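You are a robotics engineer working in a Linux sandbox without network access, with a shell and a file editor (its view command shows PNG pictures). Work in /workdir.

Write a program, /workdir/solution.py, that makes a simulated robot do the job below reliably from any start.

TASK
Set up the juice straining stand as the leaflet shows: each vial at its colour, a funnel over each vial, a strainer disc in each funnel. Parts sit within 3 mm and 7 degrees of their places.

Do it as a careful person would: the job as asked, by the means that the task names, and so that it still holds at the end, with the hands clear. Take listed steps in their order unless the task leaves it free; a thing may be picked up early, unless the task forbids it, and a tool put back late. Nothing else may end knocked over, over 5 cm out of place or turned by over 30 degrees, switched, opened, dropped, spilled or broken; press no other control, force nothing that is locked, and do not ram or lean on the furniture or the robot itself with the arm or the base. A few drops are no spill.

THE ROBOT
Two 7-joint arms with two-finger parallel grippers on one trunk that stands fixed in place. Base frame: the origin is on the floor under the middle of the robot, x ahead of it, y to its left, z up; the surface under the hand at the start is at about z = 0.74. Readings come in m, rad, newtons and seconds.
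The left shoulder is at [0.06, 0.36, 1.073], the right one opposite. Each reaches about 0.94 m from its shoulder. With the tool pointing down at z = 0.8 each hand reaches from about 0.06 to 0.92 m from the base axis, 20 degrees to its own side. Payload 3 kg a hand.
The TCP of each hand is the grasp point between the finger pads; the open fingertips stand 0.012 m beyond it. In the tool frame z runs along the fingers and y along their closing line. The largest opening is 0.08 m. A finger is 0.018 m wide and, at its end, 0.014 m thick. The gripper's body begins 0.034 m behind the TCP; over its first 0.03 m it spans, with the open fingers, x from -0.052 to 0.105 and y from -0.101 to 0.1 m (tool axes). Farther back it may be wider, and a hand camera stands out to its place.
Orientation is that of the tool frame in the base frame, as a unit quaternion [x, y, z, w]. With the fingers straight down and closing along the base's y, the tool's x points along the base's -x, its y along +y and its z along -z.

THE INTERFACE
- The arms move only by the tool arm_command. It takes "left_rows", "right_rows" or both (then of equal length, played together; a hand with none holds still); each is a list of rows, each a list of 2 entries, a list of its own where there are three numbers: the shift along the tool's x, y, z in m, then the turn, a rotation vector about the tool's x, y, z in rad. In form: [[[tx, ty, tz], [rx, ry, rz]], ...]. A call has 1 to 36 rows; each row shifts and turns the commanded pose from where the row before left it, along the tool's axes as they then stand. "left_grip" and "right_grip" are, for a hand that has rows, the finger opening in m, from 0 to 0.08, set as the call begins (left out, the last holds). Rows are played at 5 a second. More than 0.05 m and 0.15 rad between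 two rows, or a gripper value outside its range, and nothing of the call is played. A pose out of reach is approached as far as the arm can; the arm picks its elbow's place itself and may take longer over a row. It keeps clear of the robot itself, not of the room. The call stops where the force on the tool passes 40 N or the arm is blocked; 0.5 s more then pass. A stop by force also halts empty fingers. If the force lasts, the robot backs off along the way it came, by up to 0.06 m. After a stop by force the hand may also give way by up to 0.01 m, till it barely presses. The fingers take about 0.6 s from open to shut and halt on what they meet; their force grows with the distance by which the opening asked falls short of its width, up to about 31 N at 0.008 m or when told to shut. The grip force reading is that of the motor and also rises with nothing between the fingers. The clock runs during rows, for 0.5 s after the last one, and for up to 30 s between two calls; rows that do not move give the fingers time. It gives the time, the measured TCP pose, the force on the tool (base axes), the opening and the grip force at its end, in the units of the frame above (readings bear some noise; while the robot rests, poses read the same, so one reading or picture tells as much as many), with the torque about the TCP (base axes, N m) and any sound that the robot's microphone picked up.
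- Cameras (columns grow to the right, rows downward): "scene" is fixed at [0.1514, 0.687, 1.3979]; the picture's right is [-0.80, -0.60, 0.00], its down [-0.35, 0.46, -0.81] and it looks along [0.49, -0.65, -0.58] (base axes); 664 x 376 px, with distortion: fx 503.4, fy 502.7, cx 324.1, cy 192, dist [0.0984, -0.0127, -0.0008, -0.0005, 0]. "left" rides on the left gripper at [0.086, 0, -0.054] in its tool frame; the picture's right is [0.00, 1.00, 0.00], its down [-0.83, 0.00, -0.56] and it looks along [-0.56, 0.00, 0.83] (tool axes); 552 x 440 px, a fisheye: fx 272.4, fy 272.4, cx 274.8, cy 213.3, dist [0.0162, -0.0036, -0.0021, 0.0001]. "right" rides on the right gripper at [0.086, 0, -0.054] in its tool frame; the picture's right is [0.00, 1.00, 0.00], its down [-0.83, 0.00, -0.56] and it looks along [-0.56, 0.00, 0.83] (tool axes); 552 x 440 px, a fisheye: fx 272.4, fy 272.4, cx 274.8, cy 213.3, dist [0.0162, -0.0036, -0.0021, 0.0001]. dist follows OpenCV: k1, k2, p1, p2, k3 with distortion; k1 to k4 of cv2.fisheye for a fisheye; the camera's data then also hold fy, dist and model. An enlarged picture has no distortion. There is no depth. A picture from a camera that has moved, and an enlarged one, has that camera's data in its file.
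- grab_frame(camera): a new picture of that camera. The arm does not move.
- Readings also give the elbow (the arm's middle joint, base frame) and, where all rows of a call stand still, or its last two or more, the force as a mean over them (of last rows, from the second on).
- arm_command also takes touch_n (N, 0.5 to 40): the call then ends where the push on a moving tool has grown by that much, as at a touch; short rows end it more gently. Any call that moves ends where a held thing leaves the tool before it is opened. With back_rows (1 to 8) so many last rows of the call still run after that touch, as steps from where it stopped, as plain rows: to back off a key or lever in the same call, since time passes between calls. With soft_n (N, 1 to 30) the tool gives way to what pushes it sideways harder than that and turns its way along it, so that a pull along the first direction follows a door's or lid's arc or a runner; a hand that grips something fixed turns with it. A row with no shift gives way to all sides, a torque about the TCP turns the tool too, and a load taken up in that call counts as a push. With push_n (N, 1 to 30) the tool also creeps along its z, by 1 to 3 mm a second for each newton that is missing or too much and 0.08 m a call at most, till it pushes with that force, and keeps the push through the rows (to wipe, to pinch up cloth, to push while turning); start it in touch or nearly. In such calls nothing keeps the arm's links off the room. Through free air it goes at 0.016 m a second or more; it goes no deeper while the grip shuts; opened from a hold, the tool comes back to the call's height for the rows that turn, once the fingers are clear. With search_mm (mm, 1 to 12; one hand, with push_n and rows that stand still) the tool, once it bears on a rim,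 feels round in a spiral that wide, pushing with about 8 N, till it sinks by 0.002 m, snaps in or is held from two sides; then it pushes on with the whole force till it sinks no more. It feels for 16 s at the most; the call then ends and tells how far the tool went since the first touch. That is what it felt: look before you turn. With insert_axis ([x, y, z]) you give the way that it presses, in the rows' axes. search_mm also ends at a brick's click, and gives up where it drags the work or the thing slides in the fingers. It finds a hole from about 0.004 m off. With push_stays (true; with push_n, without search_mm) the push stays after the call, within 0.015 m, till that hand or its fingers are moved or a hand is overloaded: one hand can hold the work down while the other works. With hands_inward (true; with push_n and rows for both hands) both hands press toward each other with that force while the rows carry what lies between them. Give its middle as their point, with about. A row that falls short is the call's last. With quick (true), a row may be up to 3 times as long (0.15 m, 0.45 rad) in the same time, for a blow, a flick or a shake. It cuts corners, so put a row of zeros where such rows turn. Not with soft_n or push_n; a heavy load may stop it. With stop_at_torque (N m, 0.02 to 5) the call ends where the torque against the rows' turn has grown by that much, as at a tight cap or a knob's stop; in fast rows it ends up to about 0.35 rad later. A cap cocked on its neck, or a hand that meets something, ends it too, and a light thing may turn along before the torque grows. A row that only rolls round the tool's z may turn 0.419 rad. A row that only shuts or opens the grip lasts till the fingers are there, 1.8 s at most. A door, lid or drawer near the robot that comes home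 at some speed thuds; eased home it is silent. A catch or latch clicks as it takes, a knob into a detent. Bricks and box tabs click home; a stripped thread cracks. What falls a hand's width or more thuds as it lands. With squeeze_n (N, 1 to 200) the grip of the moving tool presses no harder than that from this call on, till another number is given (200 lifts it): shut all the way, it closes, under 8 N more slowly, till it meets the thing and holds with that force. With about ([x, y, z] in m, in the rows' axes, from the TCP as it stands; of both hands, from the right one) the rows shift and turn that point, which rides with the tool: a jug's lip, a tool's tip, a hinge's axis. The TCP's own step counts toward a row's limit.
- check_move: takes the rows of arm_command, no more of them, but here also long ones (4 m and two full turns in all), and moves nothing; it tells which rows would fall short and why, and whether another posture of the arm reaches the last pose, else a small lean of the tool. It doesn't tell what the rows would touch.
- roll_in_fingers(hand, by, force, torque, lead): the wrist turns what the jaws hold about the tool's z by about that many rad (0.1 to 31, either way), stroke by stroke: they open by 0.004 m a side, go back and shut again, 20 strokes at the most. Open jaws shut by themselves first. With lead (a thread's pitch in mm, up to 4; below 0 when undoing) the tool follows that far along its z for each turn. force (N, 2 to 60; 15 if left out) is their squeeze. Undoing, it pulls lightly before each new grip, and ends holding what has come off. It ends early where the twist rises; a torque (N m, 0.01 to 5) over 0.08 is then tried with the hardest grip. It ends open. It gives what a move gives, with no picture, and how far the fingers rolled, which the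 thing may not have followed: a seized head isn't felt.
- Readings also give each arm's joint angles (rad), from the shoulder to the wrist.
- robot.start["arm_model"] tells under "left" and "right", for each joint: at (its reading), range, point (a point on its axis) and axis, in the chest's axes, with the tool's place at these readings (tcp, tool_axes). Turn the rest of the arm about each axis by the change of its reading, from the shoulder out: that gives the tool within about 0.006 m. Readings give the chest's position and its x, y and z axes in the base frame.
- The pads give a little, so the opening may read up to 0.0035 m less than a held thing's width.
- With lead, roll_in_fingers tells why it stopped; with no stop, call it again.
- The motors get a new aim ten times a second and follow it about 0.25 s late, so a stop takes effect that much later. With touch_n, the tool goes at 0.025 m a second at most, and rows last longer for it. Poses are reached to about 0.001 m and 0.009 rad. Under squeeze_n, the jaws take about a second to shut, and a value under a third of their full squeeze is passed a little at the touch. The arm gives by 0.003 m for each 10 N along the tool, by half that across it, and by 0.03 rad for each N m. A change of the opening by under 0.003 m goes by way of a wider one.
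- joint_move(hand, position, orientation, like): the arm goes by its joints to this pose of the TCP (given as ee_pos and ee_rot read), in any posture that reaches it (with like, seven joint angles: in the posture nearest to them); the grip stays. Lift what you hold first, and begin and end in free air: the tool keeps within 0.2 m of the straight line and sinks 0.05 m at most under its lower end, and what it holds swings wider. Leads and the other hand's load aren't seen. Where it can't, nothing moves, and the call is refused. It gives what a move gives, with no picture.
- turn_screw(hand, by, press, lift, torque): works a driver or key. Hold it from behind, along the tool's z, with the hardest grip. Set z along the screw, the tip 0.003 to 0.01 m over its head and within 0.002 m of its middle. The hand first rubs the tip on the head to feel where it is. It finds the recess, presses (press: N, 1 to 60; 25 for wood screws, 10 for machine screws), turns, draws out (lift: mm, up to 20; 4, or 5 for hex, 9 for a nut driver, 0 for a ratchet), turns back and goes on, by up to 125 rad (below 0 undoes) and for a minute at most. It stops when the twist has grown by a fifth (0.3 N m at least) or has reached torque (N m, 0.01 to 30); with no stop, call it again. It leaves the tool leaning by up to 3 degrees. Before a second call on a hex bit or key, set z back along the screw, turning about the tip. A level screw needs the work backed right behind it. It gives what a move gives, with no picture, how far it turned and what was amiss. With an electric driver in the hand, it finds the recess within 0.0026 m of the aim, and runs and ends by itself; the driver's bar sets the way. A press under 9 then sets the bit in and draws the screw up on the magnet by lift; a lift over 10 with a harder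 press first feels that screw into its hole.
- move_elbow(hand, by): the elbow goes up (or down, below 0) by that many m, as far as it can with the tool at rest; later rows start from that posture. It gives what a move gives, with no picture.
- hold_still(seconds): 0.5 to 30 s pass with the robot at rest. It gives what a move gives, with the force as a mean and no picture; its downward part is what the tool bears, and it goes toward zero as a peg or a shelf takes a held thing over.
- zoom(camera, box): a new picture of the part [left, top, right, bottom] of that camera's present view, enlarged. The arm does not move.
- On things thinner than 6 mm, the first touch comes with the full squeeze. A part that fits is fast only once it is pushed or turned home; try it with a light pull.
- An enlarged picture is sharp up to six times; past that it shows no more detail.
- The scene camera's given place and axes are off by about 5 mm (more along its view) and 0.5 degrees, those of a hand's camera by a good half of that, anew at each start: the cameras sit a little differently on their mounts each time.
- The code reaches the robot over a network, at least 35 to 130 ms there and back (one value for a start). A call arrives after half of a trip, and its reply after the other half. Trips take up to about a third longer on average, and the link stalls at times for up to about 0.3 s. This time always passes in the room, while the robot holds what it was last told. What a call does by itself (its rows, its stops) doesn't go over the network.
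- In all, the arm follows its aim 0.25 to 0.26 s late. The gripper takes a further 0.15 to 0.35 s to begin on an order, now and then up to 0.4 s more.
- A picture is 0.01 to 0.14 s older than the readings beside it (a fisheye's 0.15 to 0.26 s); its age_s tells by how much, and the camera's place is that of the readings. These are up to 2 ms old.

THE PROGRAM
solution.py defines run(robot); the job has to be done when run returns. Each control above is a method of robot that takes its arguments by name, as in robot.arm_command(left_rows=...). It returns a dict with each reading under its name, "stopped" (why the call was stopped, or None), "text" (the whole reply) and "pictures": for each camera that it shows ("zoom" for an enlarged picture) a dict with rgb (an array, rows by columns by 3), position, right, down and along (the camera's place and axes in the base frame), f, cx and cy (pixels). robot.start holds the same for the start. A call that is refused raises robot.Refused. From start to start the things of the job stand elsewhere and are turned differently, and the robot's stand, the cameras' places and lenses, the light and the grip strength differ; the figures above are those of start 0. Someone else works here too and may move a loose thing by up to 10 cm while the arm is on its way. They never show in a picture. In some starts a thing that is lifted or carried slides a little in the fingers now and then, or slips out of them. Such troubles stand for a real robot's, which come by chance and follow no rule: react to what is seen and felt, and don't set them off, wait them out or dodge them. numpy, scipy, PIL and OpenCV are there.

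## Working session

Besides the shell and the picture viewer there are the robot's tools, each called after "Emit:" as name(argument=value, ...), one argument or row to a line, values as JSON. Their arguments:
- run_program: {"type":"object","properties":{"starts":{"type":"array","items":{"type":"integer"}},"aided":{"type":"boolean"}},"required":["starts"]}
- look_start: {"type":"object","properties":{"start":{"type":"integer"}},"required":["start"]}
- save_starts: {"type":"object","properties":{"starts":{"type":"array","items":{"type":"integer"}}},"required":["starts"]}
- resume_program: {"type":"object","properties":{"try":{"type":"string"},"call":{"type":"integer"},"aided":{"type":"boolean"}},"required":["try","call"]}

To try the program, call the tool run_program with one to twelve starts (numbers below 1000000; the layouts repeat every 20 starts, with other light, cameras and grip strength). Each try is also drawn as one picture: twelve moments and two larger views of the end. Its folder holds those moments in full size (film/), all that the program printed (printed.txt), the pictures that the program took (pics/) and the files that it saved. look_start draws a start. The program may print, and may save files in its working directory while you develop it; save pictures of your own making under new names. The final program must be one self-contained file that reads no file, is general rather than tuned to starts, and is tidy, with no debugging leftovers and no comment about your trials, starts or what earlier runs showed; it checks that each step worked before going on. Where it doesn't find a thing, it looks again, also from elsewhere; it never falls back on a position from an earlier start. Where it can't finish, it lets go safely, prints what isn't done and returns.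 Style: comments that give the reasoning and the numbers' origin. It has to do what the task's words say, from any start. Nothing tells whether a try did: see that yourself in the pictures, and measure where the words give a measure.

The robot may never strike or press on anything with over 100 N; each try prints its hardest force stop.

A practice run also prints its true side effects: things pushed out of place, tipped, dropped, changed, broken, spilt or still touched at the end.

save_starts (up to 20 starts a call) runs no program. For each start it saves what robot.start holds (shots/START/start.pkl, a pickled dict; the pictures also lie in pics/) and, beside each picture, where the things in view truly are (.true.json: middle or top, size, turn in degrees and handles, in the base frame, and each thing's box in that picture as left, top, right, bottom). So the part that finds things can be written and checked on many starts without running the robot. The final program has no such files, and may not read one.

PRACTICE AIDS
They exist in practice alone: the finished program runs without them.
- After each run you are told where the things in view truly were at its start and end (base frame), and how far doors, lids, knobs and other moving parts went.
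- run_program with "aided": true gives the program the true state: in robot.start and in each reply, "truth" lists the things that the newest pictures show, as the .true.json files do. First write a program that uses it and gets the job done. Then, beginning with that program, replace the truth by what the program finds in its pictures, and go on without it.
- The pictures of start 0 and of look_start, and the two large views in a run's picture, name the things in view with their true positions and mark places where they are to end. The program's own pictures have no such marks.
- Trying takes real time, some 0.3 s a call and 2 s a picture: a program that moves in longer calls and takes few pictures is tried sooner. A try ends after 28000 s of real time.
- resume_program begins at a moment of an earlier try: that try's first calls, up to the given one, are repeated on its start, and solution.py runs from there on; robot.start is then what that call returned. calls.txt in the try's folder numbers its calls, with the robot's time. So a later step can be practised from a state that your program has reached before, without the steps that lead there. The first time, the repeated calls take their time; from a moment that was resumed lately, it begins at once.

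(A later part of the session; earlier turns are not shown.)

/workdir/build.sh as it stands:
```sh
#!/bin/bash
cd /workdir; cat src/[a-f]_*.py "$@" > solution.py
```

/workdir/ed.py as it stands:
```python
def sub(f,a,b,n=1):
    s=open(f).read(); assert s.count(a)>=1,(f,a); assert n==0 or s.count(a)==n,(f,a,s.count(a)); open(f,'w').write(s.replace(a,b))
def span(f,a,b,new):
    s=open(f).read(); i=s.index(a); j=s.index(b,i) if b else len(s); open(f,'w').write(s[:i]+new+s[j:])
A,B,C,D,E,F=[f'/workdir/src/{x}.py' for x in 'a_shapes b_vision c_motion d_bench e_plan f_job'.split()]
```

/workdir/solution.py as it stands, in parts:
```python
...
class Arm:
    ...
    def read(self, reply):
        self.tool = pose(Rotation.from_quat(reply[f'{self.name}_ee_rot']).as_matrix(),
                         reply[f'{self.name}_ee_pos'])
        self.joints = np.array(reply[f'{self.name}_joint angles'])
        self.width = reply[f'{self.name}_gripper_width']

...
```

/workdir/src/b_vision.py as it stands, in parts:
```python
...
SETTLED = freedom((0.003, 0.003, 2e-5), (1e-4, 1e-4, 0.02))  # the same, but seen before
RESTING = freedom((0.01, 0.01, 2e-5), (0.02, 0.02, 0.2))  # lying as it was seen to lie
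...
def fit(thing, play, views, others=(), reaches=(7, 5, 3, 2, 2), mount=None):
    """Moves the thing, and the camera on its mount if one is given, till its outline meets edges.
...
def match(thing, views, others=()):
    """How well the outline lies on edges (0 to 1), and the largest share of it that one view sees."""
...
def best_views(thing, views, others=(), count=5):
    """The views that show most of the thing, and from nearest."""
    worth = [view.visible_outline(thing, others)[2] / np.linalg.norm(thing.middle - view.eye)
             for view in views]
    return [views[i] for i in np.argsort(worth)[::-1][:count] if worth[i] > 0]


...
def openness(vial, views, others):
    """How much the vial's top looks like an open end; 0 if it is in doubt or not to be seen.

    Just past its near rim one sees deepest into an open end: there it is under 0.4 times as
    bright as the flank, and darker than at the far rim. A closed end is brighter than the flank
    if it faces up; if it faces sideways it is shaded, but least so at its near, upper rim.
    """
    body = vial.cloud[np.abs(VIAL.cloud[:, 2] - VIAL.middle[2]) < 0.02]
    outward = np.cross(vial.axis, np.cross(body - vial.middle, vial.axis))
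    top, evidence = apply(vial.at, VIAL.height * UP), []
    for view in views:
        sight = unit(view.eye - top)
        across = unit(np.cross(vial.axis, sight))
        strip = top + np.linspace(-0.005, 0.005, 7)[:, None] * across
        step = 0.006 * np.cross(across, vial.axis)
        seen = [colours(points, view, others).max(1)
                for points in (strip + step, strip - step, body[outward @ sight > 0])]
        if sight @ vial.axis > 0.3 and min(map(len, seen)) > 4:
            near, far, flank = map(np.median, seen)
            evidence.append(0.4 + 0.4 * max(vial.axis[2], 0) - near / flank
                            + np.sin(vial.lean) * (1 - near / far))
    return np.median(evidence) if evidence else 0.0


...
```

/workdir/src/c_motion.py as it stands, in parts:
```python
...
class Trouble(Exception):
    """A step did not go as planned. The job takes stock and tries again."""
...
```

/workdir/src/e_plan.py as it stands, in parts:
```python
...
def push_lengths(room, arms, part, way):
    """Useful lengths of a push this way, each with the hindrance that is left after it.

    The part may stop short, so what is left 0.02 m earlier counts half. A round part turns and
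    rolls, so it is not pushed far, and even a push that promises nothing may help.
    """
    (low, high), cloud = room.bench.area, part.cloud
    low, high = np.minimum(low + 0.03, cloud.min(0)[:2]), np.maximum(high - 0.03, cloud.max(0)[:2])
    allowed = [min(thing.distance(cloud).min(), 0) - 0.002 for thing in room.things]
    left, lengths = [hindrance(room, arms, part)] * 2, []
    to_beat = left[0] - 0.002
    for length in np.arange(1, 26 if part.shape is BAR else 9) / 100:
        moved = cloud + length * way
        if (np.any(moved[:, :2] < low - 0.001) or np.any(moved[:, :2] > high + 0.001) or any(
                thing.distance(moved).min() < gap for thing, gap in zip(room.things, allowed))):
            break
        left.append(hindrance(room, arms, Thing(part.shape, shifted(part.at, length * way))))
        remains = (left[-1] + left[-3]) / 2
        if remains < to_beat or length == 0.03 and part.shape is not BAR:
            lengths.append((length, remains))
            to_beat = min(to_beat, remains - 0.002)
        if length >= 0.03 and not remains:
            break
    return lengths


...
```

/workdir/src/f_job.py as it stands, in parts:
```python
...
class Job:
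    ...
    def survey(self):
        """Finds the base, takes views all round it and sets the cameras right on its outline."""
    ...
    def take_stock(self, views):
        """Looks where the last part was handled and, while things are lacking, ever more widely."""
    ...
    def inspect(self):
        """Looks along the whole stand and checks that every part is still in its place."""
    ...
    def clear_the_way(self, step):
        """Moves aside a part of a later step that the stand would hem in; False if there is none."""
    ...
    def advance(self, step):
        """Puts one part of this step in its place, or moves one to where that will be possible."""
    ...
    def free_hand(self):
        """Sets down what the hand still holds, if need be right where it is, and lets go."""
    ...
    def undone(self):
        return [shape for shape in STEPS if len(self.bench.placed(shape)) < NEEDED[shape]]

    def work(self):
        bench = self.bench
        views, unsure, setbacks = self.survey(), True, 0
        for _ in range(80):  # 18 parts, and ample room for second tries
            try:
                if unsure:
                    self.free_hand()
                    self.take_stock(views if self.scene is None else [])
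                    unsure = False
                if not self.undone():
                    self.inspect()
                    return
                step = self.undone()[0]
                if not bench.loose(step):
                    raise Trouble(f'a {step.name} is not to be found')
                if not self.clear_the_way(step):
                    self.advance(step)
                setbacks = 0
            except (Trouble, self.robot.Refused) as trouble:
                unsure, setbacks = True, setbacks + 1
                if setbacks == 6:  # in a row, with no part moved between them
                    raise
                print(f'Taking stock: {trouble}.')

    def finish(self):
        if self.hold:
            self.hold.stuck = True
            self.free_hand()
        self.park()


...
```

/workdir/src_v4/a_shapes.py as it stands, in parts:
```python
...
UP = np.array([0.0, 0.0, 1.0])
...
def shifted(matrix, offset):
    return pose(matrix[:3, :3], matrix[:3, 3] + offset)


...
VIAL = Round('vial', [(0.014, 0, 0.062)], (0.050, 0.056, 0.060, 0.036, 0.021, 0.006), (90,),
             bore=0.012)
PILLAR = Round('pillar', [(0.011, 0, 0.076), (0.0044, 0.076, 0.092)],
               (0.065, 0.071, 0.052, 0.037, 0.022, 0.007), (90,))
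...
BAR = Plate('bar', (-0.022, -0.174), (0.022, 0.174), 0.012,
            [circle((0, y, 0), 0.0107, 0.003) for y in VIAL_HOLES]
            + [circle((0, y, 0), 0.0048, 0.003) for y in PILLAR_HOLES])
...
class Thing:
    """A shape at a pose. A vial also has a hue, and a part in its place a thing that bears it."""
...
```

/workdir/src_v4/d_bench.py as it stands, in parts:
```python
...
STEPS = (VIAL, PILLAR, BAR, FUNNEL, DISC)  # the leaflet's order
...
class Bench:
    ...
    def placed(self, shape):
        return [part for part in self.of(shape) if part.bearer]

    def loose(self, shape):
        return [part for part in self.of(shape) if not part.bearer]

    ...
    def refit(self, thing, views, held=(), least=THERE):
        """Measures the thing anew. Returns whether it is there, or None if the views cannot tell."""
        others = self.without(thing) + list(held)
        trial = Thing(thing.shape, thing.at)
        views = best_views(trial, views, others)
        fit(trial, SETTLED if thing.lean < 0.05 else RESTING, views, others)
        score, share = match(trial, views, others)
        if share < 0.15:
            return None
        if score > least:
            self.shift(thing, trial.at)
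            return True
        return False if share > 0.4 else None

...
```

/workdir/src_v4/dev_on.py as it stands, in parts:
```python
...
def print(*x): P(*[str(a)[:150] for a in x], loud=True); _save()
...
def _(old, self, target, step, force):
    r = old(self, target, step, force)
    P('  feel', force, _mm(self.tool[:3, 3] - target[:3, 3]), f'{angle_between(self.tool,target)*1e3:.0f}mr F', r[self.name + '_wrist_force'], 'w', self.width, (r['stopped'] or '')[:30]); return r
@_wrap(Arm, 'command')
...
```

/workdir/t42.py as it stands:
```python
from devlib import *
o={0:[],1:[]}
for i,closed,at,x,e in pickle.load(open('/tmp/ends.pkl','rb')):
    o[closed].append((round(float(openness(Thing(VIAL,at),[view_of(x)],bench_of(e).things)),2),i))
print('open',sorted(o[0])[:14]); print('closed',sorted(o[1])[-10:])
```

```bash
cd /workdir; export OMP_NUM_THREADS=1 OPENBLAS_NUM_THREADS=1; cat > e8.py <<'EOF'
from ed import *
sub(B,"+ np.sin(vial.lean) * (1 - near / far))","+ np.sin(vial.lean) * (1.1 - near / far))")
sub(B,"if it faces up; if it faces sideways it is shaded, but least so at its near, upper rim.","if it faces up; sideways it is shaded, but 1.2 times as bright at its upper rim as at its lower.")
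sub(E,'''    The part may stop short, so what is left 0.02 m earlier counts half. A round part turns and
    rolls, so it is not pushed far, and even a push that promises nothing may help.
''','''    The part may stop short, so what is left 0.02 m earlier counts half. A round part turns and
    rolls, so only a cylinder is pushed far, along its axis; a push that promises nothing may help.
''')
sub(E,'''    for length in np.arange(1, 26 if part.shape is BAR else 9) / 100:''','''    straight = part.shape is BAR or part.shape in (VIAL, PILLAR) and abs(way @ part.axis) > 0.95
    for length in np.arange(1, 26 if straight else 9) / 100:''')
span(D,'''        trial = Thing(thing.shape, thing.at)
        views = best''','''        if share < 0.15:''','''        views, tried = best_views(thing, views, others), []
        rolls = isinstance(thing.shape, Round) and np.sin(thing.lean) > 0.7
        for aside in (0, 0.007, -0.007) if rolls else (0,):  # as far as the opened fingers let it
            trial = Thing(thing.shape, shifted(thing.at, aside * np.cross(thing.axis, UP)))
            fit(trial, SETTLED if thing.lean < 0.05 else RESTING, views, others)
            tried.append((*match(trial, views, others), trial))
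        score, share, trial = max(tried, key=lambda entry: entry[0])
''')
span(F,'''        views, unsure, setbacks = self.survey(), True, 0''','''    def finish(self):''','''        views, unsure, setbacks, most = self.survey(), True, 0, 0
        for _ in range(80):  # 18 parts, and ample room for second tries
            try:
                if unsure:
                    self.free_hand()
                    self.take_stock(views if self.scene is None else [])
                    unsure = False
                if (placed := sum(len(bench.placed(shape)) for shape in STEPS)) > most:
                    setbacks, most = 0, placed
                if not self.undone():
                    self.inspect()
                    return
                step = self.undone()[0]
                if not bench.loose(step):
                    raise Trouble(f'a {step.name} is not to be found')
                if not self.clear_the_way(step):
                    self.advance(step)
            except (Trouble, self.robot.Refused) as trouble:
                unsure, setbacks = True, setbacks + 1
                if setbacks == 12:  # since the stand last grew
                    raise
                print(f'Taking stock: {trouble}.')
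        raise Trouble('the work does not get on')

''')
EOF
python e8.py; ./build.sh; awk '$1>1900' runs/015_start65/dbg.txt | grep -v "^      \|suspects\|found;\|push?\|aside?" | cut -c1-170 | grep -A40 "DROP disc\|left the tool" | head -60; tail -5 runs/015_start65/printed.txt
```

```text
2071.7   STOP right [ 0.418 -0.003  0.912] stopped in row 8 (right hand): the held thing left the tool; the commanded pose is now the measured one [ 0.925  0.091 -0.178  
2071.7 Taking stock: the right hand did not arrive: stopped in row 8 (right hand): the held thing left the tool; the commanded pose is now the measured one.
2130.2 identify disc [0.379 0.078 0.752] lean 106 hd 133 -> disc [0.379 0.078 0.751] lean 106 hd 134 0.62 [182, 183, 184] 7s
2130.2 admit disc [0.379 0.078 0.752] lean 106 hd 134 True  
2130.2 plan disc [0.379 0.078 0.752] lean 106 hd 134 right gap 12 134/38>135/-68 to [0.559 0.049 0.84 ] draw (0.0 0.0 2.0) 7s
2147.3   feel 6 (-0.4 2.7 -1.4) 6mr F [-1.1, -1.3, 2.1] w 0.0251 
2155.9   held view 186 sc 0.70 slip (-1.1 0.2 2.0) [-0.2 -0.5  0.5] w 0.0112
2155.9 refit funnel [0.559 0.049 0.836] lean 0 hd 87 (0.0 0.0 0.0) sc 0.27 sh 0.78 False [186] placed
2155.9 Taking stock: the funnel is not where it was.
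2172.0   held view 187 sc 0.74 slip (0.1 -0.1 -0.2) [ 0.   0.3 -0. ] w 0.0111
2174.0   feel 4 (-0.1 -0.1 0.3) 6mr F [-0.2, -0.2, 0.1] w 0.0111 
2176.7   feel 3 (0.2 0.1 7.7) 8mr F [0.6, 0.9, 0.6] w 0.0111 stopped in row 11 (right hand)
2179.5 refit disc [0.42  0.02  0.752] lean 104 hd -88 (1.7 0.7 -0.0) sc 0.42 sh 1.00 True [188] 
2179.5 placed disc (0.3 1.0 -0.1) view 188
2199.3 plan disc [0.421 0.02  0.752] lean 104 hd -92 right gap 7 -92/38>135/-66 to [0.559 0.049 0.84 ] draw (0.0 0.0 2.0) 5s
2215.5   feel 6 (-0.7 -1.3 -0.0) 5mr F [-0.3, -0.2, 0.4] w 0.0252 
2231.2   held view 193 sc 0.70 slip (-1.0 0.2 1.7) [-0.  1.  0.] w 0.0114
2231.2 refit funnel [0.559 0.048 0.836] lean 0 hd 87 (0.1 -0.8 0.0) sc 0.41 sh 0.78 True [193] placed
2233.7   feel 4 (-0.5 0.3 0.1) 8mr F [0.1, 0.1, 0.3] w 0.0114 
2241.9   feel 3 (0.7 0.9 7.1) 7mr F [0.4, -1.0, 0.4] w 0.0114 stopped in row 21 (right hand)
2243.3   feel 6 (0.8 0.4 7.2) 6mr F [0.0, -0.6, 1.3] w 0.0114 stopped in row 4 (right hand):
2260.5   spiral 
2262.6   held view 194 sc 0.71 slip (-0.9 0.0 -0.2) [-0.1  0.4  0.2] w 0.0113
2262.6 refit funnel [0.559 0.048 0.836] lean 0 hd 87 (0.0 0.0 0.0) sc 0.24 sh 0.76 False [194] placed
2262.6 Taking stock: the funnel is not where it was.
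2272.6   held view 195 sc 0.65 slip (0.8 -0.1 -0.1) [ 0.1 -2.3 -0.1] w 0.0113
2274.5   feel 4 (-0.6 0.2 -0.5) 4mr F [-0.9, -0.6, 0.2] w 0.0113 
2281.0   feel 3 (-0.2 0.7 7.7) 4mr F [0.1, -0.3, 0.0] w 0.0113 stopped in row 12 (right hand)
2283.7 refit disc [0.419 0.081 0.752] lean 104 hd 90 (0.0 0.0 0.0) sc 0.31 sh 1.00 False [196] 
2283.7 Taking stock: the disc did not stay in its place.
2337.6 identify disc [0.422 0.081 0.752] lean 106 hd 94 -> disc [0.422 0.082 0.751] lean 106 hd 95 0.62 [200, 201, 202] 4s
2337.6 admit disc [0.422 0.082 0.752] lean 106 hd 95 True  
2337.6 plan disc [0.422 0.082 0.752] lean 106 hd 95 right gap 7 95/38>135/-68 to [0.559 0.048 0.84 ] draw (0.0 0.0 2.0) 5s
2353.9   feel 6 (0.3 -1.8 -0.7) 6mr F [0.3, -0.4, 0.2] w 0.0255 
2365.2   held view 204 sc 0.75 slip (-1.7 0.2 1.5) [ 0.   0.3 -0. ] w 0.0116
2365.2 refit funnel [0.559 0.048 0.836] lean 0 hd 85 (0.0 0.0 0.0) sc 0.25 sh 0.77 False [204] placed
2365.2 Stopped: the funnel is not where it was.
2371.5   feel 3 (-1.6 0.6 130.1) 0mr F [-0.2, 0.3, 0.5] w 0.0116 stopped in row 17 (right hand)
2380.5 Not done: 3 x disc.
2380.5 end real 4167
2284 Taking stock: the disc did not stay in its place.
2338 identify disc [0.422 0.081 0.752] lean 106 hd 94 -> disc [0.422 0.082 0.751] lean 106 hd 95 0.62 [200, 201, 202] 4s
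2365 Stopped: the funnel is not where it was.
2380 Not done: 3 x disc.
2380 end real 4167
```

```bash
cd /workdir; grep -n -i "force\|N)" runs/015_start65/calls.txt | head; grep -n "STOP" runs/015_start65/dbg.txt | cut -c1-200 | head -12; awk '/feel/ {print}' runs/015_start65/dbg.txt | grep -E "F \[[^]]*[0-9]{2}\.[0-9]" | head -5 | cut -c1-160; head -3 runs/015_start65/calls.txt
```

```text
22:  88.6   STOP left [0.621 0.301 0.88 ] stopped in row 12 (left hand): the held thing left the tool; the commanded pose is now the measured one [ 0.204  0.333 -0.099  2.168  0.063  0.648  0.058] [0.
96: 590.5   STOP left [0.499 0.355 0.895] stopped in row 8 (left hand): the held thing left the tool; the commanded pose is now the measured one [-0.34   0.002  0.351  2.599 -0.002  0.545 -2.871] [0.1
153: 907.3   STOP left [0.459 0.304 0.91 ] stopped in row 7 (left hand): the held thing left the tool; the commanded pose is now the measured one [-0.017 -0.136  0.161  2.709  0.047  0.569 -0.948] [0.
286:1625.8   STOP right [ 0.499 -0.047  0.93 ] stopped in row 16 (right hand): the held thing left the tool; the commanded pose is now the measured one [ 0.237  0.183  0.384  2.248 -0.108  0.731 -0.34
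361:2071.7   STOP right [ 0.418 -0.003  0.912] stopped in row 8 (right hand): the held thing left the tool; the commanded pose is now the measured one [ 0.925  0.091 -0.178  2.482  1.449  0.497  1.014
1 4.2 s arm_command
2 7.2 s arm_command
3 7.3 s grab_frame
```

```bash
cd /workdir; export OMP_NUM_THREADS=1 OPENBLAS_NUM_THREADS=1; sed -i "s/(r\['stopped'\] or '')\[:30\]); return r/(r['stopped'] or '').split(': ')[-1][:44]); return r/" src/dev_on.py; ./build.sh; python t42.py; timeout 500 python t25.py 1; ./build.sh src/dev_on.py; python -c "import ast;ast.parse(open('solution.py').read())"
```

```text
open [(0.0, 27), (0.03, 63), (0.03, 72), (0.08, 79), (0.34, 52), (0.36, 43), (0.44, 24), (0.45, 40), (0.45, 50), (0.45, 64), (0.46, 65), (0.47, 16), (0.47, 78), (0.48, 22)]
closed [(-0.25, 98), (-0.24, 83), (-0.24, 92), (-0.23, 109), (-0.21, 90), (-0.21, 108), (-0.21, 112), (-0.19, 110), (-0.15, 76), (0.06, 114)]
1 49s pillar 0/38>60/38 g12 | disc 150/-30>150/-30 g12 | disc 0/30>-0/30 g12 | disc -0/38>-0/38 g12
```

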